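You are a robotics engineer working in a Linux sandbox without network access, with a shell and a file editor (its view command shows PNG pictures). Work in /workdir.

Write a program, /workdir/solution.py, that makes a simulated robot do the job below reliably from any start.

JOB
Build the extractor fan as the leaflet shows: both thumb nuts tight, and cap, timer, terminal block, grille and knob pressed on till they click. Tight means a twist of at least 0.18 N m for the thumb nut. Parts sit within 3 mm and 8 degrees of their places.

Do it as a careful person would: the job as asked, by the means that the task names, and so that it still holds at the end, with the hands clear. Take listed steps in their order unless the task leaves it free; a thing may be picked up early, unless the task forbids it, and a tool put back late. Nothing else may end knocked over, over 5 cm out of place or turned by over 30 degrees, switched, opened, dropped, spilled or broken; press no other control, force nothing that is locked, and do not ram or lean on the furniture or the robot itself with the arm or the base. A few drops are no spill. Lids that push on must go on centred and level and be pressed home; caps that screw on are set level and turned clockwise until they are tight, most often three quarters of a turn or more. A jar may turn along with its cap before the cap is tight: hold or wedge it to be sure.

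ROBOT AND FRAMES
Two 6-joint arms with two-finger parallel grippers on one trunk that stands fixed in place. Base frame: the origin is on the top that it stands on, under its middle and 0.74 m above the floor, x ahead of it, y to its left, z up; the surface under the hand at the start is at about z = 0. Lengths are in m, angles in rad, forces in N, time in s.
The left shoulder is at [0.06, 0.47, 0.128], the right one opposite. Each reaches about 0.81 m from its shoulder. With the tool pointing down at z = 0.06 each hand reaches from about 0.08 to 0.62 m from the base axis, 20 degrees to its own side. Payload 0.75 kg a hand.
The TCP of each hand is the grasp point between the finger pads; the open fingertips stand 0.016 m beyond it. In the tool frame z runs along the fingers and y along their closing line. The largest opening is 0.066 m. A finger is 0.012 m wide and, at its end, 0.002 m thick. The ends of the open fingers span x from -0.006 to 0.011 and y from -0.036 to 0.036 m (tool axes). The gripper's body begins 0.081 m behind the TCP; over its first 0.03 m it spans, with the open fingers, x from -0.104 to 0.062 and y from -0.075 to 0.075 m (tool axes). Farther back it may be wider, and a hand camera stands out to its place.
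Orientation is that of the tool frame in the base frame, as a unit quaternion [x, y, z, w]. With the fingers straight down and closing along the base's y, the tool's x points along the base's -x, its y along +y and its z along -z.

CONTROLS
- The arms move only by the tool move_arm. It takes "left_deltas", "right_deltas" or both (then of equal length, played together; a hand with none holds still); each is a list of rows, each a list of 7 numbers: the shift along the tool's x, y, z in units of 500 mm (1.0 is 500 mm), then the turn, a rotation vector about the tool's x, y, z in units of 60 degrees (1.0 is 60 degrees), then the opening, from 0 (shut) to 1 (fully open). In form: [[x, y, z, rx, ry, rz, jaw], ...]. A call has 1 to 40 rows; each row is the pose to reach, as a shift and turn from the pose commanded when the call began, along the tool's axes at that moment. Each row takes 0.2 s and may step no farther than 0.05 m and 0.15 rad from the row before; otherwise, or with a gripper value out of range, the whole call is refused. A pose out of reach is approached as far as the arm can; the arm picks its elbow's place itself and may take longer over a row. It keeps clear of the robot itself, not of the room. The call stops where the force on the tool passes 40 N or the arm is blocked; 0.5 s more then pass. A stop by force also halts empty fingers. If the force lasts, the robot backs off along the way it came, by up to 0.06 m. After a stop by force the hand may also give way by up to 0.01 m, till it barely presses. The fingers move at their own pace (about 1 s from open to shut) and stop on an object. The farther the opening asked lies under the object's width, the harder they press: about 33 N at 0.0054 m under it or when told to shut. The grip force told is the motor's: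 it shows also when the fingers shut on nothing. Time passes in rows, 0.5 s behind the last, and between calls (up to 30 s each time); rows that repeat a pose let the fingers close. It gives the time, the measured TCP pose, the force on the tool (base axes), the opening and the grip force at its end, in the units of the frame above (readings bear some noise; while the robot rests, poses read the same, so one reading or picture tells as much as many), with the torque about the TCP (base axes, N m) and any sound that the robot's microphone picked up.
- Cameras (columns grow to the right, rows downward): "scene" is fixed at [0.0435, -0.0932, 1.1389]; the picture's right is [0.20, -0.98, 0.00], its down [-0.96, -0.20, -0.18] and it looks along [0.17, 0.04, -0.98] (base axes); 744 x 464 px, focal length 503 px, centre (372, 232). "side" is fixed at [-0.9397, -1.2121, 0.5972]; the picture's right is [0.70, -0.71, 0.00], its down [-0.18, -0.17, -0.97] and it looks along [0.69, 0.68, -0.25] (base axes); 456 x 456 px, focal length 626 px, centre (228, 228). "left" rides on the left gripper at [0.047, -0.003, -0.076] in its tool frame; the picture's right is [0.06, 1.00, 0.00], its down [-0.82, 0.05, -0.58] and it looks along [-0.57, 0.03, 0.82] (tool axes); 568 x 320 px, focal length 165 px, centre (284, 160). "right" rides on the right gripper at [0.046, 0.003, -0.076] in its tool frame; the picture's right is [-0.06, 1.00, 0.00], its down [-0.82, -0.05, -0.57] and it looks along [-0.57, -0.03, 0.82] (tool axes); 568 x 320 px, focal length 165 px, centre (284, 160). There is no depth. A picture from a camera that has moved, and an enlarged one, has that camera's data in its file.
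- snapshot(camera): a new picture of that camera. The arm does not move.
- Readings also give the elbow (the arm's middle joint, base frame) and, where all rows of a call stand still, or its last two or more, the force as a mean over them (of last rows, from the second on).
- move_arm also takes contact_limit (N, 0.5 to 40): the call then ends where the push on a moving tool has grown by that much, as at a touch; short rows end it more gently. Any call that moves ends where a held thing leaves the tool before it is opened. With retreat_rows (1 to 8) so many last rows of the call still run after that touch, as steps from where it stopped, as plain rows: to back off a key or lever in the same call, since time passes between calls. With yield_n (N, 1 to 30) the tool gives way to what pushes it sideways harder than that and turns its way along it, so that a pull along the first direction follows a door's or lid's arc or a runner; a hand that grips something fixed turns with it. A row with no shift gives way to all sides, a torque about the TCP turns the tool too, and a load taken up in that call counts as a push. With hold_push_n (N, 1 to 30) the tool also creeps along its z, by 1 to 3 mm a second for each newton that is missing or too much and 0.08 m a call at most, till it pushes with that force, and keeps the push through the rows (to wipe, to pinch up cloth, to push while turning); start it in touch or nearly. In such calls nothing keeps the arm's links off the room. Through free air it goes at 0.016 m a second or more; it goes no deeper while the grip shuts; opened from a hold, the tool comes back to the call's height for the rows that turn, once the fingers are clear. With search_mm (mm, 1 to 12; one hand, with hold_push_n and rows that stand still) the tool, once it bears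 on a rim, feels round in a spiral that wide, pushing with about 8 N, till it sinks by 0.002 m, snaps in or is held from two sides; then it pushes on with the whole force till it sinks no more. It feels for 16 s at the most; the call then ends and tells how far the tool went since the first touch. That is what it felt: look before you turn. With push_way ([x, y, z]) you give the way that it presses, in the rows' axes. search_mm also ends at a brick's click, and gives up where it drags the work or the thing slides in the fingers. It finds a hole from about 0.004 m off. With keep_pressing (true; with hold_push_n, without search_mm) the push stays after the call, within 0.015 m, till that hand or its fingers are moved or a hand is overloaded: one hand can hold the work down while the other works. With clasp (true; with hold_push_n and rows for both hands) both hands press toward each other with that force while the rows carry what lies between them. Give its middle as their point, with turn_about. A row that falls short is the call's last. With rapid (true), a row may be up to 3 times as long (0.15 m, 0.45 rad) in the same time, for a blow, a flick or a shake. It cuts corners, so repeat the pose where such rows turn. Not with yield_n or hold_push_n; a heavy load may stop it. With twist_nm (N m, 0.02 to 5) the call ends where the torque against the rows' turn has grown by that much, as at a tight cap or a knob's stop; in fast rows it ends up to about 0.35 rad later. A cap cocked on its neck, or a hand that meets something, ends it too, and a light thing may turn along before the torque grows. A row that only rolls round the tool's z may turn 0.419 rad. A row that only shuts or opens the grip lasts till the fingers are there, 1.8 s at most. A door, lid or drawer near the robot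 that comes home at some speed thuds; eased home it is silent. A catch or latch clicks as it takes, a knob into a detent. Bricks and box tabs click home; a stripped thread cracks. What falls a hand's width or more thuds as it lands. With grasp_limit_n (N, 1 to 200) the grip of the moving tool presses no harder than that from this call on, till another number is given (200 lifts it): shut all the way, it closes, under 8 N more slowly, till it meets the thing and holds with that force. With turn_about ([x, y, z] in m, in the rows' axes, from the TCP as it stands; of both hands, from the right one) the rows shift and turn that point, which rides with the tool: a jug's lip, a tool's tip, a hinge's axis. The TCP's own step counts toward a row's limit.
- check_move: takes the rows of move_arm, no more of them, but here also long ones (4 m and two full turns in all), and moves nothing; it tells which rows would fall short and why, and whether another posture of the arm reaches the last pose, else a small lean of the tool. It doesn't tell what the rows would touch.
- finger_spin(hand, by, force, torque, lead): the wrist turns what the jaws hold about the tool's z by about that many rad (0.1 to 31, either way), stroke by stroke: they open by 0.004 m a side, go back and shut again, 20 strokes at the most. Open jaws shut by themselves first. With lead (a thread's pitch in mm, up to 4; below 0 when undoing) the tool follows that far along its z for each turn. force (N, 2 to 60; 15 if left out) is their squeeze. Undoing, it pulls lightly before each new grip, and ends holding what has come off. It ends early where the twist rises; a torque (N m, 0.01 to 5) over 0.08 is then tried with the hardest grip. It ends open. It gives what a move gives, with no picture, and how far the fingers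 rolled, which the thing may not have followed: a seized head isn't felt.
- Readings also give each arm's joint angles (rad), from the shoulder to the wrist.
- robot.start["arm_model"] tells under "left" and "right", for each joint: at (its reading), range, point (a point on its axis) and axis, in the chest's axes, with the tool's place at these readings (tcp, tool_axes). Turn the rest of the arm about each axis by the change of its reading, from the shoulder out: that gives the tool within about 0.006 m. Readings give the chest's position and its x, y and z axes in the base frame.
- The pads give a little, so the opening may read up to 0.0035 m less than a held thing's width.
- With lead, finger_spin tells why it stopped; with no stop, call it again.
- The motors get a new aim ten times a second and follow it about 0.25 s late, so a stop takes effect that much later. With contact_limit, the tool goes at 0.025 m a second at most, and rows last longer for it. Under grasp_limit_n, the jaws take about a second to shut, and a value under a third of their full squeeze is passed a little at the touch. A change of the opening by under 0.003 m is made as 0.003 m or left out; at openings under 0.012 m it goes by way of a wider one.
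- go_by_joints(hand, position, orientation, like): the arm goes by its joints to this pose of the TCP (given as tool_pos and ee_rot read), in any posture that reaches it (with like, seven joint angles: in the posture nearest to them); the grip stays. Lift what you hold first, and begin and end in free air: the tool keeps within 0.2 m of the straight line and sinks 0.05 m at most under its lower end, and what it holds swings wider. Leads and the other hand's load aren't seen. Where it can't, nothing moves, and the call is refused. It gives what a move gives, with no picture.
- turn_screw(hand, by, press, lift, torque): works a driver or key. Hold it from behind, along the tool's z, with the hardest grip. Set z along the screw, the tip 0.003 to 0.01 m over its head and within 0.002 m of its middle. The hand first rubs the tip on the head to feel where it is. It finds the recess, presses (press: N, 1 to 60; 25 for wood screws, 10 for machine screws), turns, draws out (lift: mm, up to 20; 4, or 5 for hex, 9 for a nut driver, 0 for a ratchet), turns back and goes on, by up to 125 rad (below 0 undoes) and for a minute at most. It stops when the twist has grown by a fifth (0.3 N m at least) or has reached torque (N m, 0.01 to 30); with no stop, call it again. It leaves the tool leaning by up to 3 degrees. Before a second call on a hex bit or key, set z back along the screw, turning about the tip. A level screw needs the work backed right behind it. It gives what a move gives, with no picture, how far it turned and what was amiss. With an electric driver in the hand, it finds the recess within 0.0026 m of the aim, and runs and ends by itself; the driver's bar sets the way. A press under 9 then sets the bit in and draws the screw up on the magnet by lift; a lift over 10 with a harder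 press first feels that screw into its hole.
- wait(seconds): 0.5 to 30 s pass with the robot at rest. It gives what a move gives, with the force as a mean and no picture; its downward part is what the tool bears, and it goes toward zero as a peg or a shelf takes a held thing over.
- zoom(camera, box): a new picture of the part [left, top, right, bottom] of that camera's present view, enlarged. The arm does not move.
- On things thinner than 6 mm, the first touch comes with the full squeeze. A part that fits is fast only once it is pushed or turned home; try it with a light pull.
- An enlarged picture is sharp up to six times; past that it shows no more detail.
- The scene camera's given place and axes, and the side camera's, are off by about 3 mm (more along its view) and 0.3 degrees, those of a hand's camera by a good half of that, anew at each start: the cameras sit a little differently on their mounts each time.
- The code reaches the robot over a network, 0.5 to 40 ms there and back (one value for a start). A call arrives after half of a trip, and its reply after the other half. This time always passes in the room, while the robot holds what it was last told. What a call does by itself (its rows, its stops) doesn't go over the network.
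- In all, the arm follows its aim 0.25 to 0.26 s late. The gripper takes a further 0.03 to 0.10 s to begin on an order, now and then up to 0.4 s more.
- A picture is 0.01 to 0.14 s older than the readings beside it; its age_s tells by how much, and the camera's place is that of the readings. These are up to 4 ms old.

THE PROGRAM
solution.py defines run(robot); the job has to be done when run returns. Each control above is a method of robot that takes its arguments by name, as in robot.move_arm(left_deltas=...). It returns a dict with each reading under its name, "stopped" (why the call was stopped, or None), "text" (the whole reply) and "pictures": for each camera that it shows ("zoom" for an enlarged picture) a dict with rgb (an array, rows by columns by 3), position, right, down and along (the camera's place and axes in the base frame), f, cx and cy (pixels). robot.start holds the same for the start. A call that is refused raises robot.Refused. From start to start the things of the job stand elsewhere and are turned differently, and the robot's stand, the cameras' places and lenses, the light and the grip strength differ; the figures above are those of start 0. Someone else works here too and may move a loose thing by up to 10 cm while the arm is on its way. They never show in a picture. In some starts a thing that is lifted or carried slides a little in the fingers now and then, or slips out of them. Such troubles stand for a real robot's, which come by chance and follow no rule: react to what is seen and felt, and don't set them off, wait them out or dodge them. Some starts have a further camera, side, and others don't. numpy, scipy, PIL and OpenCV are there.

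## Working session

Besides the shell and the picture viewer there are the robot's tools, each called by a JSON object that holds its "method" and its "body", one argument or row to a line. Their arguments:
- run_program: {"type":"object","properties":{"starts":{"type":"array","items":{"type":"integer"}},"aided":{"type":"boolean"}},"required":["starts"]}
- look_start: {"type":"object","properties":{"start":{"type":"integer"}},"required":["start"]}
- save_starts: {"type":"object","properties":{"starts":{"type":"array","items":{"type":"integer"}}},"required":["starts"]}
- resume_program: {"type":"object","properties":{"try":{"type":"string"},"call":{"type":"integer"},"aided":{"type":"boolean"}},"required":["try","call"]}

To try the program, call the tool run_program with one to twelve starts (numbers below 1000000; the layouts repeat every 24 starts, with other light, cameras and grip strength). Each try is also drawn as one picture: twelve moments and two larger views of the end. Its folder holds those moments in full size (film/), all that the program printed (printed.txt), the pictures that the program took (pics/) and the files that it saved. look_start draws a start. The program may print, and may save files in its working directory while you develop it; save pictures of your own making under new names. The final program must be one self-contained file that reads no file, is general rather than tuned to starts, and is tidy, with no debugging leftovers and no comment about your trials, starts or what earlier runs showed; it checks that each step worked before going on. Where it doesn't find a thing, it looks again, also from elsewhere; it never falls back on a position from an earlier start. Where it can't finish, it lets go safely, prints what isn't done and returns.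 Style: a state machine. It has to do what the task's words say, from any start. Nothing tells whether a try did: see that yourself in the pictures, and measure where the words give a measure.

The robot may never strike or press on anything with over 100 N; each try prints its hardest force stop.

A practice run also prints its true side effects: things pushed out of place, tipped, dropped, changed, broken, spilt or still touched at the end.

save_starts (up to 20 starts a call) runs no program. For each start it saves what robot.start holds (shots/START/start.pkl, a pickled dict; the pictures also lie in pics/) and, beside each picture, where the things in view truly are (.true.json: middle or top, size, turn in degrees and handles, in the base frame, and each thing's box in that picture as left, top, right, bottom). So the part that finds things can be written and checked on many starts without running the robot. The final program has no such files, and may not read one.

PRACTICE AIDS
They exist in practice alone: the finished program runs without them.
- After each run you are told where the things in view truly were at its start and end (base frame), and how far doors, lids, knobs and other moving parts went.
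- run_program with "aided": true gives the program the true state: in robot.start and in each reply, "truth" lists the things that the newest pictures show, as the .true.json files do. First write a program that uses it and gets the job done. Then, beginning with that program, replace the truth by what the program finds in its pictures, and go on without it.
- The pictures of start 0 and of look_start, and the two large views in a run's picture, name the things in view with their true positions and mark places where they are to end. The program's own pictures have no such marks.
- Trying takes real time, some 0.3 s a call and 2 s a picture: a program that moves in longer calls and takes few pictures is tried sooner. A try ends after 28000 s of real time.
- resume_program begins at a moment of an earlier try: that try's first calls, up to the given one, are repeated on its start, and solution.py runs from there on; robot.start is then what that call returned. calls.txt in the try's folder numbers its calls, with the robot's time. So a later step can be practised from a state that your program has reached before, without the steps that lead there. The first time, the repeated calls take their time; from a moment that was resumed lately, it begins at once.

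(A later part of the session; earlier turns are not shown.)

```bash
cd /workdir; cat src/f_bench.py
```

```text
# ---------------------------------------------------------------- the bench: seeing and planning

HEADROOM = .025             # a hand and its load cross the table this far above the tallest thing
ELBOW_ROOM = .008           # nearer than this, a thing counts as in the way
ON_TABLE = (.005, .005, .002, .003, .003, .05)      # doubts about a pose: shifts and turns
IN_HAND = (.003, .003, .003, .006, .006, .03)
ASKEW = (.004, .004, .004, .05, .05, .05)
SEEN = .4                   # the least share of its edges by which a hand's camera knows a part
ALIKE = .1                  # the least likeness of its colour
# Where the hand looks at the back plate from, to calibrate itself: yaw, lean, height, distance.
CALIBRATION_VIEWS = ((0, 10, .2, .06), (55, 0, .17, .02), (130, 0, .16, .02), (55, 25, .16, .1),
                     (0, -20, .15, -.04), (-55, 20, .16, .09), (-130, 0, .16, .02), (-15, 30, .15, .12))
TIPPING_LEANS = (-40, -35, -30, 50, 55, 60)         # leans of a grip that can tip a part by a quarter turn
STEEP = -.45                # the fingers point down at least this much
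SPOTS = np.array(list(itertools.product(np.arange(.1, .47, .02), np.arange(-.3, .53, .02), [0.])))
RING = np.array([turn_z(k * np.pi / 24)[:, 0] for k in range(48)])
NO_LOAD = np.zeros((0, 3))


def bearing(vector):
    return np.arctan2(vector[1], vector[0])


def easiest_first(ways):
    return sorted(ways, key=lambda way: way[0])


def stands(part):
    return tilt_of(part.pose) < 30 * DEG


class Bench:
    """The arms and the things before them."""

    def __init__(self, robot):
        self.robot = robot
        self.arms = self.left, self.right = Arm(robot, 'left'), Arm(robot, 'right')
        self.parts, self.trays, self.fixed = fan_parts(), trays(), surroundings()
        self.plate, self.hood, self.nuts = self.parts[0], self.parts[7], self.parts[8:10]
        self.scene, self.scene_fix = View(robot.start['pictures']['scene']), np.eye(4)

    def things(self, *skip):
        return [p for p in self.parts + self.trays if p.known and p not in skip]

    def neighbours(self, part):
        """The shapes and poses of the parts that may hide some of this one."""
        return [(p.shape, p.pose) for p in self.things(part, *self.trays)
                if norm(p.middle - part.middle) < (norm(p.size) + norm(part.size)) / 2 + .03]

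    def floor_under(self, points, *skip):
        """These points, set on what lies there: the table, a tray, or the fan."""
        flat, eye = np.reshape(points, (-1, 3)) * [1, 1, 0], 50 * UP
        for part in self.things(*skip):
            if part in (self.plate, self.hood, *self.trays) or isinstance(part.host, Part):
                local = apply(inv(part.pose), flat) * [1, 1, 0]
                over = (np.abs(local) < part.size / 2).all(1)
                height = part.pose[2, 3] + eye[2] * (1 - part.shape.cast(eye, local[over] - eye)[0])
                flat[over, 2] = np.maximum(flat[over, 2], height)
        return flat.reshape(np.shape(points))

    def floor_of(self, part):
        """The spot that a part rests on."""
        if part in self.trays or part is self.plate:
            return part.middle * [1, 1, 0]
        heights = self.floor_under(part.middle + .008 * RING, part)[:, 2]
        return np.array([*part.middle[:2], np.median(heights)])

    def face_of(self, part):
        """The part by which this one is seen: the hood stands for the back plate that it covers."""
        return self.hood if part is self.plate and self.hood.host is part else part

    def merge_into_hood(self, nut):
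        """From now on see a tight nut as a mark of the hood: it shows better than the hood's white edges."""
        add_nut(self.hood.shape, *(nut.seat - self.hood.seat) / MM)
        nut.local = None

    def put_by_face(self, part, pose):
        face = self.face_of(part)
        part.put(pose if face is part else pose @ inv(face.local), part.host)

    # -- seeing

    def scene_view(self):
        view = photograph(self.robot, 'scene', self.scene, FIELD[[0, 0, -1, -1], [0, -1, 0, -1]])
        view.pose = self.scene_fix @ view.told
        for hull in self.left.hulls() + self.right.hulls():
            view.cover(hull)
        return view

    def take_stock(self, view):
        """Check that each loose thing is still at its place, and look for those that are not."""
        loose = [self.hood, *self.trays] + sorted(self.parts[:7] + self.parts[8:], key=lambda p: -p.size[:2].prod())
        missing = [p for p in loose if p.host is None and not (p.known and self.still_there(view, p))]
        if self.plate in missing and self.plate.known:
            missing.remove(self.plate)
            self.find(view, self.plate)
        for part in missing:
            part.local = None
        for part in self.things(*self.trays):
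            view.cover(apply(part.pose, part.shape.points))
        for part in missing:
            if self.find(view, part) and part not in self.trays:
                view.cover(apply(self.face_of(part).pose, self.face_of(part).shape.points))

    def still_there(self, view, part):
        if part in self.trays:
            return True
        face = self.face_of(part)
        pose, score, _ = fit([view], face.shape, face.pose, ON_TABLE, (4, 3, 2.5), self.neighbours(face))
        return score > .42 and norm(between(face.pose, pose)[:2]) < .007

    def find(self, view, part):
        """Look for a part all over a picture; tells whether it seems to be there."""
        face, view.tint = self.face_of(part), tint_of(view)
        ground = FIELD + .002 * UP
        if part.size[0] < .1:
            ground[..., 2] = cv2.medianBlur(self.floor_under(FIELD)[..., 2].astype('f4'), 5)
        taken = part.ruled_out + [apply(nut.on.pose, nut.seat) for nut in self.nuts if nut.fast]
        for score, pose in search(view, face, ground):
            if score > .15 and all(norm((pose[:3, 3] - spot)[:2]) > .015 for spot in taken):
                self.put_by_face(part, pose)
                part.put(part.resting(self.floor_of(part), part.pose[:3, :3]))
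                return True
        return False

    def identify(self, views, part, guesses=()):
        """Fit a loose part to close views in each way that it may rest, also askew or on its seat.

        Returns the fits that differ, as (score, pose) with the best first, and all poses tried."""
        others = self.neighbours(part)
        guesses = [*guesses, *(pose for _, pose in recognise(views[-1], part, self.floor_of(part), .012, others))]
        tries = [(pose, ON_TABLE, 0) for pose in guesses] + [(part.pose, ASKEW, .12)]
        seat = part.on.pose @ upright(part.seat + part.entry / 3 * UP)
        if norm((seat - part.pose)[:2, 3]) < .02:
            tries.append((seat, ASKEW, 0))
        results, fits = [], []
        for guess, doubt, penalty in tries:
            pose, score, _ = fit(views, part.shape, guess, doubt, others=others)
            if colour_match(views[-1], part, pose) > ALIKE:
                results.append((score - penalty, pose))
        for score, pose in best_first(results):
            if all(np.abs(np.abs(pose[2, :3]) - np.abs(other[2, :3])).max() > .5 for _, other in fits):
                fits.append((score, pose))
        return fits, guesses

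    def measure(self, arm, part, doubt, view=None):
        """Refine a part's pose with a hand's camera; what is mounted on it follows."""
        face = self.face_of(part)
        view = view or arm.look(face.corners(.008))
        others, pose = self.neighbours(face), face.pose
        best = fit([view], face.shape, pose, doubt, others=others)
        if best[1] < .6:
            reach = .012 * view.focal / norm(view.pose[:3, 3] - face.middle)
            guess = shifted_in(view, pose, best_shift(view, face.shape, pose, reach, others)[1])
            second = fit([view], face.shape, guess, doubt, others=others, prior=pose)
            best = second if second[1] > best[1] + .05 else best
        if best[1] < SEEN:
            raise Trouble(f'the {face.name} is not where it was')
        self.put_by_face(part, best[0])

    def measure_load(self, arm, part):
        """See how a part sits in the fingers: it may have slid in them, or swung about the pads."""
        view = arm.look(part.corners(.014))
        pose, pads, closing = part.pose, apply(arm.pose, PADS), arm.pose[:3, 1]
        shape = part.shape
        if part.soft:
            shape = Squashed(shape, closing @ pose[:3, :3], np.clip(arm.opening / part.width, .5, 1))
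        swing = np.r_[np.cross(closing, pose[:3, 3] - pads), closing]
        slid = np.c_[np.diag(IN_HAND), .1 * swing]
        reach = .008 * view.focal / norm(view.pose[:3, 3] - pads)
        steady, score, _ = fit([view], shape, pose, IN_HAND)
        fits = [(score, .05, steady)]
        for sinkings in ((0,), (.008, .016, .024)):
            guesses = [raised(frame(turn(closing * angle), pads) @ frame(None, -pads) @ pose, -sinking)
                       for angle in np.arange(-4, 5) * .07 for sinking in sinkings]
            for _, shift, guess in best_first([(*best_shift(view, shape, g, reach), g) for g in guesses])[:3]:
                found, score, _ = fit([view], shape, shifted_in(view, guess, shift), slid, prior=guess)
                change = between(pose, found)
                fits.append((score, -.8 * abs(change[3:] @ closing) - 5 * abs(change[2]), found))
            if max(score + odds for score, odds, _ in fits) > .55:
                break
        # A pose that hides many of the part's edges explains less of the picture.
        shown = np.array([len(Edges(view, shape, found)) + 1 for *_, found in fits])
        _, score, found = best_first([(odds + (score - SEEN) * share, score, found)
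                                      for (score, odds, found), share in zip(fits, shown / shown.max())])[0]
        if score < SEEN:
            raise Trouble('it is not in the fingers as it was')
        part.put(found, arm)

    def calibrate(self, arm, doubt):
        """Look at the back plate from all round, to learn where the hand truly is."""
        plate, rough, sightings = self.plate, self.plate.pose, []
        ahead, arm.flaws = bearing(rough[:3, 3] - arm.shoulder), 0 * arm.flaws
        for yaw, lean, height, back in CALIBRATION_VIEWS:
            yaw = ahead + yaw * DEG
            point = rough[:3, 3] + height * UP - back * turn_z(yaw)[:, 0]
            poses = [tool_pose(point - pull * turn_z(ahead)[:, 0], yaw, lean * DEG) for pull in np.arange(0, .2, .02)]
            arm.travel(next((pose for pose in poses if arm.reaches(raised(pose, .02), .05)), poses[-1]))
            view, pose = arm.look(plate.corners(.01)), plate.pose
            if len(sightings) < 3:
                guesses = [moved(pose, np.array([0, 0, rise, 0, 0, spin]))
                           for rise in (-.012, 0, .012) for spin in np.arange(-2, 3) * .05]
                _, shift, pose = max(((*best_shift(view, plate.shape, guess, 30 if sightings else 50), guess)
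                                      for guess in guesses), key=lambda result: result[0])
                pose = shifted_in(view, pose, shift)
            pose, score, covariance = fit([view], plate.shape, pose, [.02] * 3 + [.1] * 3, (8, 6, 4, 2.5, 2.5))
            if score > .42:
                weight = inv(np.linalg.cholesky(covariance + np.diag(np.repeat([.0003, .0025], 3) ** 2)))
                sightings.append((view.joints, inv(view.pose) @ pose, weight))
                pose, misfits = arm.calibrate(sightings, rough, doubt)
                plate.put(pose)
        if len(sightings) < 5 or misfits.max() > 6:
            raise Trouble(f'the {arm.side} hand could not calibrate itself on the back plate')

    def correct_scene(self, seen_at):
        """Set the scene camera right by the back plate, which it saw at seen_at and whose true pose is known now."""
        view, plate = self.scene_view(), self.plate
        pose, score, _ = fit([view], plate.shape, seen_at, (.02, .02, .015, .001, .001, .02), (6, 4, 3, 2.5, 2.5))
        if score < .3 or norm(view.project(pose[:3, 3]) - view.project(seen_at[:3, 3])) > 4:
            raise Trouble('it has been moved')
        self.scene_fix = plate.pose @ inv(pose) @ self.scene_fix
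        for part in self.things(plate):
            part.local = None

    def top_is_marked(self, arm, part):
        """Whether the block's face at its top bears the screws or dots of its true top."""
        view = arm.look(part.corners(.008))
        self.measure(arm, part, ON_TABLE, view)
        long_side = np.eye(3)[part.size[:2].argmax()]
        line = np.linspace(-.4, .4, 40)[:, None] * part.size * long_side + part.size * UP
        beside = .36 * part.size * np.cross(UP, long_side)
        middle, *sides = (tone(view.sample(view.project(apply(part.pose, line + k * beside)), 1.))
                          for k in (0, -1, 1))
        return (norm((middle - np.median(np.vstack(sides), 0))[:, 1:], axis=1) > .3).mean() > .15

    # -- planning

    def crowding(self, points, *skip):
        """How close these points come to things; infinite where they touch."""
        distances = np.array([np.minimum(points[:, 2], ELBOW_ROOM)] + [
            part.distances(points, ELBOW_ROOM) for part in [self.fixed, *self.things(*skip)]])
        return np.square(1 - distances / ELBOW_ROOM).sum() if distances.min() > .0007 else np.inf

    def cruising(self, pose, load=NO_LOAD):
        """The pose raised until the hand and its load (points in the tool's frame) pass over everything."""
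        tops = [p.pose[2, 3] + p.size[2] for p in self.things() if not isinstance(p.host, Arm)]
        lowest = (np.vstack([hand_points(FULL_OPENING), load]) @ pose[2, :3]).min() + pose[2, 3]
        return raised(pose, max(max([.08, *tops]) + HEADROOM - lowest, 0))

    def cost(self, arm, pose, opening, *skip, load=NO_LOAD, margin=.15):
        """How awkward a pose of the hand is; infinite where it can't be had."""
        strain = arm.strain(pose, margin)
        if strain == np.inf or not arm.reaches(self.cruising(pose, load), margin):
            return np.inf
        return strain + self.crowding(apply(pose, hand_points(round(opening, 3))), *skip)

    def building_site(self):
        """A free place for the back plate, with the hood's box toward the robot."""
        plate, wanted = self.plate, np.array([.275, .095, 0])
        offsets = itertools.product(np.arange(-4, 5) * .01, np.arange(-5, 6) * .01, [0])
        for offset in sorted(offsets, key=norm):
            pose = upright(wanted + offset, np.pi)
            studs = [self.cruising(hand_at(apply(pose, nut.seat))) for nut in self.nuts]
            if (all(self.left.reaches(raised(stud, .01), .1) for stud in studs)
                    and self.crowding(apply(pose, plate.footprint(.01) + .009 * UP), plate) == 0):
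                return pose
        raise Trouble('there is no room for it')

    def viewpoint(self, arm, point, distance, yaws=np.arange(0, 360, 30) * DEG, leans=(0, 25, 45)):
        """The cost and the pose of the easiest view of a point."""
        poses = [hand_at(point, yaw, lean * DEG) @ frame(None, (-.015, 0, -distance))
                 for yaw in yaws for lean in leans]
        return easiest_first([(self.cost(arm, pose, FULL_OPENING), pose) for pose in poses])[0]

    def grips(self, arm, part, leans):
        """The ways to take a part: (cost, tool pose in the part's frame, opening), the easiest first."""
        pose, ways = part.pose, []
        point = apply(pose, part.pinch)
        if not stands(part):
            point = apply(pose, min(part.pinch[2], part.size[2] / 2 + .002) * UP)
            point[2] = max(point[2], self.floor_of(part)[2] + .0115)
        if part.sides:
            flat = [k for k in range(1 if part.sides == 1 else 3) if abs(pose[2, k]) < .5]
            closings = [(bearing(pose[:3, k]) + side * np.pi / 2, part.size[k] if k else part.width)
                        for k in flat for side in (1, -1)]
        elif stands(part):
            closings = [(yaw * DEG, part.width) for yaw in range(0, 360, 15)]
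        else:
            closings = [(bearing(side * pose[:3, 2]), part.width) for side in (1, -1)]
        for (yaw, width), lean in itertools.product(closings, leans):
            tool = hand_at(point, yaw, lean * DEG)
            if arm.drawn_in(self.cruising(tool, apply(inv(tool), part.corners())), .15) is None:
                continue
            for gap, rise, penalty in ((.006, 0, 0), (.003, 0, 3), (.004, .004, 6)):
                opening = min(width + 2 * gap, FULL_OPENING)
                cost = self.cost(arm, raised(tool, rise), opening) + penalty
                if cost < np.inf:
                    ways.append((cost, inv(pose) @ raised(tool, rise), opening))
                    break
        return easiest_first(ways)

    def easiest_seat(self, arm, part, grip, opening, margin=.15):
        """The cost and the pose, on the part that takes it, of the easiest way round to mount a part."""
        step, load = 360 // part.sides if part.sides else 15, part.corners(pose=inv(grip))
        seats, base = [upright(part.seat, yaw * DEG) for yaw in range(0, 360, step)], raised(part.on.pose, part.short)
        return easiest_first([(self.cost(arm, base @ seat @ grip, opening, part, load=load, margin=margin), seat)
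                              for seat in seats])[0]

    def way_to_seat(self, part, arms):
        """The easiest way to take a standing part straight to its seat: (arm, grip, opening) or None."""
        lean_sets = [[0]] if part.short else [[0], [20, -20, 25, -25, 30, -30]]
        for leans, arm in itertools.product(lean_sets, arms):
            ways, seat_costs = [], {}
            for cost, grip, opening in self.grips(arm, part, leans):
                kind = grip.tobytes() if part.sides else round(grip[2, 0], 2)
                if kind not in seat_costs:
                    seat_costs[kind] = self.easiest_seat(arm, part, grip, opening)[0]
                ways.append((cost + seat_costs[kind], grip, opening))
            if ways and easiest_first(ways)[0][0] < np.inf:
                return arm, *easiest_first(ways)[0][1:]
        return None

    def leads_on(self, part, pose):
        """Whether the left hand could mount the part from this pose, or at least stand it up."""
        before = part.pose
        part.put(pose)
        if stands(part):
            good = self.way_to_seat(part, [self.left]) is not None
        else:
            good = any(cost < 9 and grip[2, 2] < STEEP for cost, grip, _ in self.grips(self.left, part, TIPPING_LEANS))
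        part.put(before)
        return good

    def free_spots(self, part):
        """Places on the table or a tray, handy for the left arm, with room for a part."""
        radius = norm(np.sort(part.size)[1:]) / 2 if part.sides or not stands(part) else part.size[0] / 2
        around = np.vstack([RING * r for r in np.arange(radius + .02, 0, -.008)]) + .009 * UP
        span = norm((SPOTS - self.left.shoulder)[:, :2], axis=1)
        floors = self.floor_under(SPOTS[(span > .27) & (span < .53), None] + (radius + .012) * RING[::6], part)
        level = floors[(np.ptp(floors[..., 2], axis=1) < MM) & (floors[:, 0, 2] < .005)].mean(1)
        return [spot for spot in level if self.crowding(around + spot, part) < 1]

    def way_to_spot(self, arm, part, attitudes, leans):
        """The easiest way to set a part down in one of these attitudes, so that it can go on from there.

        Returns (arm, grip, opening, pose) or None."""
        grips = [way for way in self.grips(arm, part, leans)
                 if any((axes @ way[1][:3, 2])[2] < STEEP for axes in attitudes)][:4]
        ways = []
        for spot, axes in itertools.product(self.free_spots(part) if grips else [], attitudes):
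            pose, effort = part.resting(spot, axes), 2 * norm(spot - part.middle)
            ways += [(effort + cost + arm.strain(pose @ grip), grip, opening, pose)
                     for cost, grip, opening in grips if (pose @ grip)[2, 2] < STEEP]
        ways = [(least + self.cost(arm, pose @ grip, opening, part) - arm.strain(pose @ grip), grip, opening, pose)
                for least, grip, opening, pose in easiest_first(ways)[:1200] if least < np.inf]
        return next(((arm, grip, opening, pose) for cost, grip, opening, pose in easiest_first(ways)[:60]
                     if cost < np.inf and self.leads_on(part, pose)), None)
```

```bash
cd /workdir; cat src/a_math.py src/d_arm.py
```

```text
import contextlib
import functools
import itertools

import cv2
import numpy as np
from numpy.linalg import inv, norm
from scipy.spatial.transform import Rotation

MM = 1e-3
DEG = np.pi / 180
UP = np.array([0., 0., 1.])


# ---------------------------------------------------------------- poses

def frame(axes=None, origin=(0, 0, 0)):
    pose = np.eye(4)
    if axes is not None:
        pose[:3, :3] = axes
    pose[:3, 3] = origin
    return pose


def turn(vector):
    return cv2.Rodrigues(np.asarray(vector, float))[0]


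def turn_y(angle):
    c, s = np.cos(angle), np.sin(angle)
    return np.array([[c, 0, s], [0, 1, 0], [-s, 0, c]])


def turn_z(angle):
    c, s = np.cos(angle), np.sin(angle)
    return np.array([[c, -s, 0], [s, c, 0], [0, 0, 1]])


def apply(pose, points):
    return np.asarray(points) @ pose[:3, :3].T + pose[:3, 3]


def moved(pose, change):
    """The pose shifted by change[:3] and turned about its own origin by change[3:]."""
    return frame(turn(change[3:]) @ pose[:3, :3], pose[:3, 3] + change[:3])


def between(a, b):
    """The change that takes pose a to pose b."""
    spin = Rotation.from_matrix(b[:3, :3] @ a[:3, :3].T).as_rotvec()
    return np.r_[b[:3, 3] - a[:3, 3], spin]


def raised(pose, height):
    return frame(pose[:3, :3], pose[:3, 3] + height * UP)


def upright(origin, yaw=0.):
    return frame(turn_z(yaw), origin)


def yaw_of(pose):
    return np.arctan2(pose[1, 0] - pose[0, 1], pose[0, 0] + pose[1, 1])


def tilt_of(pose):
    return np.arccos(np.clip(pose[2, 2], -1, 1))


def wrapped(angle):
    return (angle + np.pi) % (2 * np.pi) - np.pi


def tool_pose(origin, yaw=0., lean=0.):
    """Fingers down, the camera behind them as seen along yaw; lean > 0 lowers the camera's side."""
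    return frame(turn_z(yaw) @ turn_y(np.pi - lean), origin)


# ---------------------------------------------------------------- the arms

JOINT_LOW = np.array([-3.0, -1.78, .45, -3.0, .15, -2.98])
JOINT_HIGH = np.array([3.0, 1.19, 3.04, 3.0, 2.15, 2.98])
JOINT_STIFFNESS = np.array([43, 265, 227, 78, 37, 10.4])        # N m / rad
JOINT_DRAG = np.array([2, 14, 8.5, 3, 4, 4.5]) * 1e-3           # lag behind the aim from friction
UPPER_ARM, FOREARM, HAND = np.array([.05955, 0, .3]), .3, .2
FULL_OPENING = .066
# How far joint zeros, the arm's foot and the camera's mount may be from what the robot tells.
FLAW_SPREAD = np.r_[[.012] * 3, [.06] * 3, [.005] * 3, [.007] * 3, [.0017] * 3, [.003] * 3]
PADS = np.array([3.5, 0, 10]) * MM                              # where the fingers pinch, in the tool's frame
TIP = np.array([4, 0, 16]) * MM
# A finger's cross-sections: z, from x, to x, and from y, to y beyond half the opening (mm).
FINGER = np.array([(16, -1.5, 9.5, -.3, 2), (0, -6.5, 12, .5, 6.5), (-20, -15, 16.5, 2.5, 16.5),
                   (-37, -22, 20.5, 4, 23), (-52, -28.5, 30, 5.5, 26), (-74, -24, 24, 6, 28)])
# The rail, the cameras, their bracket and the wrist, with a margin: ranges of x, y and z (mm).
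HAND_BLOCKS = (((-32, 32), (-80, 80), (-110, -70)), ((32, 66), (-36, 36), (-95, -69)),
               ((-60, -32), (-36, 36), (-110, -78)), ((-119, -60), (-36, 36), (-140, -91)),
               ((-36, 36), (-40, 40), (-230, -124)))


def hand_at(point, yaw=0., lean=0.):
    """The tool's pose that puts the pads at this point."""
    return tool_pose(point, yaw, lean) @ frame(None, -PADS)


def finger_points(sections, opening, across=2):
    return np.array([(x, y + opening / 2 / MM, z) for z, x0, x1, y0, y1 in sections
                     for x in np.linspace(x0, x1, across) for y in (y0, y1)]) * MM


@functools.cache
def hand_points(opening):
    """Points all over the hand's surface."""
    finger = finger_points(np.vstack([np.linspace(a, b, 4) for a, b in zip(FINGER, FINGER[1:])]), opening, 4)
    blocks = [np.array(list(itertools.product(*(np.linspace(a, b, (b - a) // 14 + 2) for a, b in block)))) * MM
              for block in HAND_BLOCKS]
    return np.vstack([finger, finger * [1, -1, 1], *blocks])


class Trouble(Exception):
    """A step did not go as it should."""


class Arm:
    """One arm and its camera. All poses are true ones: the readings corrected for the arm's flaws."""

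    def __init__(self, robot, side):
        self.robot, self.side = robot, side
        self.sign = -1 if side == 'left' else 1
        self.shoulder = np.array([.06, -self.sign * .47, .128])
        self.flaws = np.zeros(18)
        self.sounds, self.shunned = '', []
        self.take(robot.start)
        self.jaw, self.bound_for = self.opening, self.joints
        self.aim = self.joints - self.sag(self.joints)
        self.heading, self.astray = np.zeros(6), False
        self.wide = View(robot.start['pictures'][side])
        self.mount = inv(self.told) @ self.wide.told

    # -- kinematics

    def chain(self, joints):
        """The ideal arm's tool pose, joint axes and points on them."""
        waist = turn_z(self.sign * joints[0])
        upper = waist @ turn_y(joints[1])
        fore = upper @ turn_y(joints[2])
        rolled = fore @ turn_z(self.sign * joints[3])
        hand = rolled @ turn_y(joints[4]) @ turn_z(self.sign * joints[5])
        elbow = self.shoulder + upper @ UPPER_ARM
        wrist = elbow + FOREARM * fore[:, 2]
        axes = [self.sign * UP, waist[:, 1], waist[:, 1], self.sign * fore[:, 2], rolled[:, 1],
                self.sign * hand[:, 2]]
        points = [self.shoulder, self.shoulder, elbow, wrist, wrist, wrist]
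        return frame(hand, wrist + HAND * hand[:, 2]), np.array(axes), np.array(points)

    def ideal_joints(self, pose):
        x, y, z = pose[:3, 3] - HAND * pose[:3, 2] - self.shoulder
        upper, crook = norm(UPPER_ARM), np.arctan2(UPPER_ARM[0], UPPER_ARM[2])
        span = np.clip(norm([x, y, z]), .02, upper + FOREARM - 1e-6)
        heading = np.arctan2(y, x)
        lift = np.arctan2(np.hypot(x, y), z) - crook - np.arccos(
            (upper ** 2 + span ** 2 - FOREARM ** 2) / (2 * upper * span))
        bend = np.pi + crook - np.arccos((upper ** 2 + FOREARM ** 2 - span ** 2) / (2 * upper * FOREARM))
        hand = (turn_z(heading) @ turn_y(lift + bend)).T @ pose[:3, :3]
        return np.array([self.sign * heading, lift, bend, self.sign * np.arctan2(hand[1, 2], hand[0, 2]),
                         np.arccos(np.clip(hand[2, 2], -1, 1)),
                         self.sign * np.arctan2(hand[2, 1], -hand[2, 0])])

    def foot(self, flaws):
        return moved(frame(None, self.shoulder), flaws[6:12]) @ frame(None, -self.shoulder)

    def pose_at(self, joints, flaws=None):
        flaws = self.flaws if flaws is None else flaws
        return self.foot(flaws) @ self.chain(joints + flaws[:6])[0]

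    def camera_at(self, joints, flaws=None):
        flaws = self.flaws if flaws is None else flaws
        return self.pose_at(joints, flaws) @ moved(self.mount, flaws[12:])

    def joints_for(self, pose):
        return self.ideal_joints(inv(self.foot(self.flaws)) @ pose) - self.flaws[:6]

    def reaches(self, pose, margin=0.):
        joints = self.joints_for(pose)
        return bool(((joints > JOINT_LOW + margin) & (joints < JOINT_HIGH - margin)).all())

    def strain(self, pose, margin=.15):
        """How awkward a pose is for the arm, or how like one that has gone wrong; infinite if out of reach."""
        joints = self.joints_for(pose)
        if not ((joints > JOINT_LOW + margin) & (joints < JOINT_HIGH - margin)).all():
            return np.inf
        bent = .3 * joints[5] ** 2 + .5 * joints[3] ** 2 + 6 * max(joints[2] - 2.15, 0) ** 2 + 1.5 * (1 + pose[2, 2])
        return bent + sum(3 * np.exp(-np.square((joints - other) / .4).sum()) for other in self.shunned)

    def jacobian(self, joints):
        pose, axes, points = self.chain(joints + self.flaws[:6])
        return np.vstack([np.cross(axes, pose[:3, 3] - points).T, axes.T])

    def sag(self, joints):
        """How far the arm's own weight pulls the joints past their aim."""
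        reach = norm((self.chain(joints)[2][3] - self.shoulder)[:2])
        return np.array([0, .038 * reach, .004, 0, 0, 0])

    @property
    def pose(self):
        return self.pose_at(self.joints)

    def hulls(self):
        """Sets of points whose convex hulls hold the foot, the links and the hand."""
        foot, corners = self.shoulder * [1, 1, 0], np.array(list(itertools.product((-.035, .035), repeat=3)))
        ends = [foot, *self.chain(self.joints)[2][1:4]]
        return [foot + [turn_z(k * np.pi / 6) @ [.105, 0, .02] for k in range(12)],
                *(np.vstack([a + corners, b + corners]) for a, b in zip(ends, ends[1:])),
                apply(self.pose, hand_points(FULL_OPENING))]

    def drawn_in(self, pose, margin):
        """The pose, shifted toward the shoulder by as little as brings it within reach, or None."""
        way = (self.shoulder - pose[:3, 3]) * [1, 1, 0]
        poses = (frame(None, way / norm(way) * pull) @ pose for pull in np.arange(0, .061, .01))
        return next((pose for pose in poses if self.reaches(pose, margin)), None)

    # -- moving

    def take(self, reply):
        self.reply = reply
        self.told = frame(Rotation.from_quat(reply[self.side + '_ee_rot']).as_matrix(),
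                          reply[self.side + '_tool_pos'])
        self.joints = self.ideal_joints(self.told)
        self.opening = reply[self.side + '_opening']
        self.sounds += ' '.join(line for line in reply['text'].splitlines() if line.startswith('heard'))

    def send(self, aims, **options):
        """Run the joints through these aims, in rows that the robot accepts."""
        rows, last = [], self.aim
        for aim in aims:
            change = between(self.chain(last)[0], self.chain(aim)[0])
            count = int(max(norm(change[:3]) / .04, norm(change[3:]) / .13)) + 1
            rows += list(np.linspace(last, aim, count + 1)[1:])
            last = aim
        for first in range(0, len(rows), 22):
            origin, deltas = inv(self.chain(self.aim)[0]), []
            for self.aim in rows[first:first + 22]:
                change = between(np.eye(4), origin @ self.chain(self.aim)[0])
                deltas.append([*(change / np.repeat([.5, np.pi / 3], 3)).tolist(),
                               float(np.clip(self.jaw / FULL_OPENING, 0, 1))])
            self.take(self.robot.move_arm(**{self.side + '_deltas': deltas}, **options))
            if self.reply['stopped'] or 'out of reach' in self.reply['text']:
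                self.lose_aim()
                raise Trouble(self.reply['stopped'] or 'a pose is out of reach')

    def leg(self, start, pose, pace):
        """Joint readings on the straight way to a pose; a load stays level if the joints allow it."""
        origin, goal = self.pose_at(start), self.joints_for(pose)
        shift, spin = pose[:3, 3] - origin[:3, 3], frame(pose[:3, :3] @ origin[:3, :3].T)
        tip = between(upright((0, 0, 0), yaw_of(spin)), spin)[3:]
        shares = np.linspace(0, 1, int(max(norm(shift), np.abs(goal - start).max() / 4) / pace) + 3)[1:]
        shares -= np.sin(2 * np.pi * shares) / 12
        blends = start + shares[:, None] * (goal - start)
        level = ([turn(t * tip) @ turn_z(t * (yaw_of(spin) + 2 * np.pi * k)) @ origin[:3, :3] for t in shares]
                 for k in (0, 1, -1))
        for turns in (*level, [self.pose_at(blend)[:3, :3] for blend in blends]):
            poses = [frame(axes, origin[:3, 3] + t * shift) for axes, t in zip(turns, shares)]
            way = np.array([self.joints_for(pose) for pose in poses])
            good = (np.abs(way - blends).max(1) < 1) & [self.reaches(pose) for pose in poses]
            if good.all():
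                break
        return list(np.where(good[:, None], way, blends))

    def travel(self, *poses, pace=.03):
        """Go through free air along straight lines, easing in and out."""
        way = [self.joints]
        for pose in poses:
            self.bound_for = self.joints_for(pose)
            if not self.reaches(pose):
                raise Trouble('a pose is out of reach')
            way += self.leg(way[-1], pose, pace)
        aims, lead = [], self.aim - self.joints + self.sag(self.joints)
        for before, joints in zip(way, way[1:]):
            lead = np.clip(lead + 8 * (joints - before), -JOINT_DRAG, JOINT_DRAG)
            aims.append(joints - self.sag(joints) + lead)
        self.send(aims + aims[-1:])
        self.heading = lead / JOINT_DRAG

    def creep(self, pose, pace=.002):
        """Go a short way from where the tool is, allowing for the friction in the joints."""
        change = self.joints_for(pose) - self.joints
        heading = np.where(np.abs(change) > 8e-4, np.sign(change), self.heading)
        start = self.aim + .7 * (heading - self.heading) * JOINT_DRAG
        count = int(norm(pose[:3, 3] - self.pose[:3, 3]) / pace) + 1
        self.heading = heading
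        self.send([start + change * t for t in (*np.linspace(0, 1, count + 1)[1:], 1)])

    def settle(self, pose, tolerance=.5 * MM):
        """Come down to a pose from above, and correct until the tool is right over it; tells whether it is."""
        for attempt in range(2):
            if attempt or self.pose[2, 3] > pose[2, 3] + .012:
                self.travel(raised(pose, .008), pace=.012)
            self.creep(raised(pose, .004))
            for slack in np.array([0, .2, .5, .9]) * MM:
                self.creep(frame(pose[:3, :3], [*pose[:2, 3], min(pose[2, 3], self.pose[2, 3] + .001)]))
                if norm((self.pose - pose)[:2, 3]) < tolerance + slack:
                    return True
        return False

    def push(self, depth, force, pace=.002):
        """Go straight down by depth, then bear down with this force."""
        start, lead = self.pose, self.aim - self.joints
        down = self.joints_for(raised(start, -MM)) - self.joints
        heading = np.where(np.abs(down) > 4e-4, np.sign(down), self.heading)
        lead = lead + .7 * (heading - self.heading) * JOINT_DRAG
        self.heading = heading
        aims = [self.joints_for(raised(start, -d)) + lead for d in np.linspace(0, depth, int(depth / pace) + 2)[1:]]
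        give = -self.jacobian(self.joints)[2] / JOINT_STIFFNESS
        aims += [aims[-1] + give * f for f in np.linspace(0, force, int(force / 3) + 2)[1:]]
        self.send(aims + aims[-1:])

    def rise_to(self, height):
        """Come back up, if the tool has sunk below this height."""
        for _ in range(3):
            if self.pose[2, 3] < height - .0015:
                self.creep(raised(self.pose, height - self.pose[2, 3]))

    def lower_to_touch(self, depth):
        """Go down in short steps, by depth at the most, until the tool lags as something bears it."""
        start = self.pose[2, 3]
        for asked in np.arange(.003, depth + .003, .003):
            self.push(.003, 0)
            if asked - (start - self.pose[2, 3]) > .0045:
                break

    def twist(self, angle):
        """Roll the hand clockwise about its own axis; returns the torque it then bears, friction included."""
        roll = self.sign * angle * np.eye(6)[5]
        self.heading[5] = self.sign
        self.send([self.aim + roll] * 2)
        lag = self.sign * (self.aim - self.joints)[5]
        return (self.reply[self.side + '_torque'][2] + lag * JOINT_STIFFNESS[5]) / 2

    def push_to_click(self, most):
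        """Bear down harder and harder, by this much at the most; tells whether a click was heard."""
        for _ in range(most // 4):
            if 'snap' not in self.sounds:
                self.push(0, 4)
        return 'snap' in self.sounds

    def relax(self):
        """Stop bearing on whatever the tool touches."""
        self.heading = np.zeros(6)
        self.send([self.joints - self.sag(self.joints)] * 2)

    def grip(self, opening, squeeze=200):
        self.jaw = opening
        self.send([self.aim] * 2, grasp_limit_n=squeeze)

    def lose_aim(self):
        """The robot has changed the arm's aim by itself: guess it until it can be set anew."""
        self.aim, self.heading, self.astray = self.joints - self.sag(self.joints), np.zeros(6), True

    def regain_aim(self):
        """In free air, set the aim to a known pose."""
        pose = self.chain(self.aim)[0]
        self.take(self.robot.go_by_joints(hand=self.side, position=pose[:3, 3].tolist(),
                                          orientation=Rotation.from_matrix(pose[:3, :3]).as_quat().tolist(),
                                          like=list(self.reply[self.side + '_joint angles'])))
        self.astray = False

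    # -- looking

    def look(self, points=None):
        """A picture from the hand's camera, enlarged so that it just holds these points."""
        self.wide.pose = self.camera_at(self.joints)
        view = photograph(self.robot, self.side, self.wide, points)
        view.joints = self.ideal_joints(view.told @ inv(self.mount))
        view.pose, view.tool = self.camera_at(view.joints), self.pose_at(view.joints)
        for sign in (1, -1):
            for k in range(len(FINGER) - 1):
                hull = finger_points(FINGER[k:k + 2] + [0, -1.5, 1.5, -.7, 1.5], self.opening)
                view.cover(apply(view.tool, hull * [1, sign, 1]), 2)
        return view

    def calibrate(self, sightings, landmark, doubt):
        """Find the arm's flaws, and the landmark's pose, from sightings of it.

        A sighting: joint readings, the landmark's pose before the camera, and a weight matrix."""
        spread = np.r_[FLAW_SPREAD, doubt]

        def misfit(scaled):
            flaws, pose = (scaled * spread)[:18], moved(landmark, (scaled * spread)[18:])
            return np.concatenate([scaled] + [weight @ between(pose, self.camera_at(joints, flaws) @ seen)
                                              for joints, seen, weight in sightings])

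        scaled = np.r_[self.flaws / FLAW_SPREAD, np.zeros(6)]
        for _ in range(3):
            now = misfit(scaled)
            slope = np.array([misfit(scaled + 1e-3 * unit) - now for unit in np.eye(24)]).T / 1e-3
            scaled -= np.linalg.lstsq(slope, now, rcond=None)[0]
        self.flaws = (scaled * spread)[:18]
        return moved(landmark, (scaled * spread)[18:]), norm(misfit(scaled)[24:].reshape(-1, 6), axis=1)


def photograph(robot, camera, wide, points=None):
    """A new picture, enlarged around these points; wide is the camera's whole view."""
    if points is not None:
        pixels = np.clip(wide.project(points), 0, wide.size)
        low, high = pixels.min(0), pixels.max(0)
        size = wide.size * np.clip(((high - low) / wide.size).max(), 1 / 6, 1)
        if size[0] < .95 * wide.size[0]:
            corner = np.clip((low + high - size) / 2, 0, wide.size - size)
            box = [int(x) for x in (*corner, *(corner + size))]
            return View(robot.zoom(camera=camera, box=box)['pictures']['zoom'])
    return View(robot.snapshot(camera=camera)['pictures'][camera])
```

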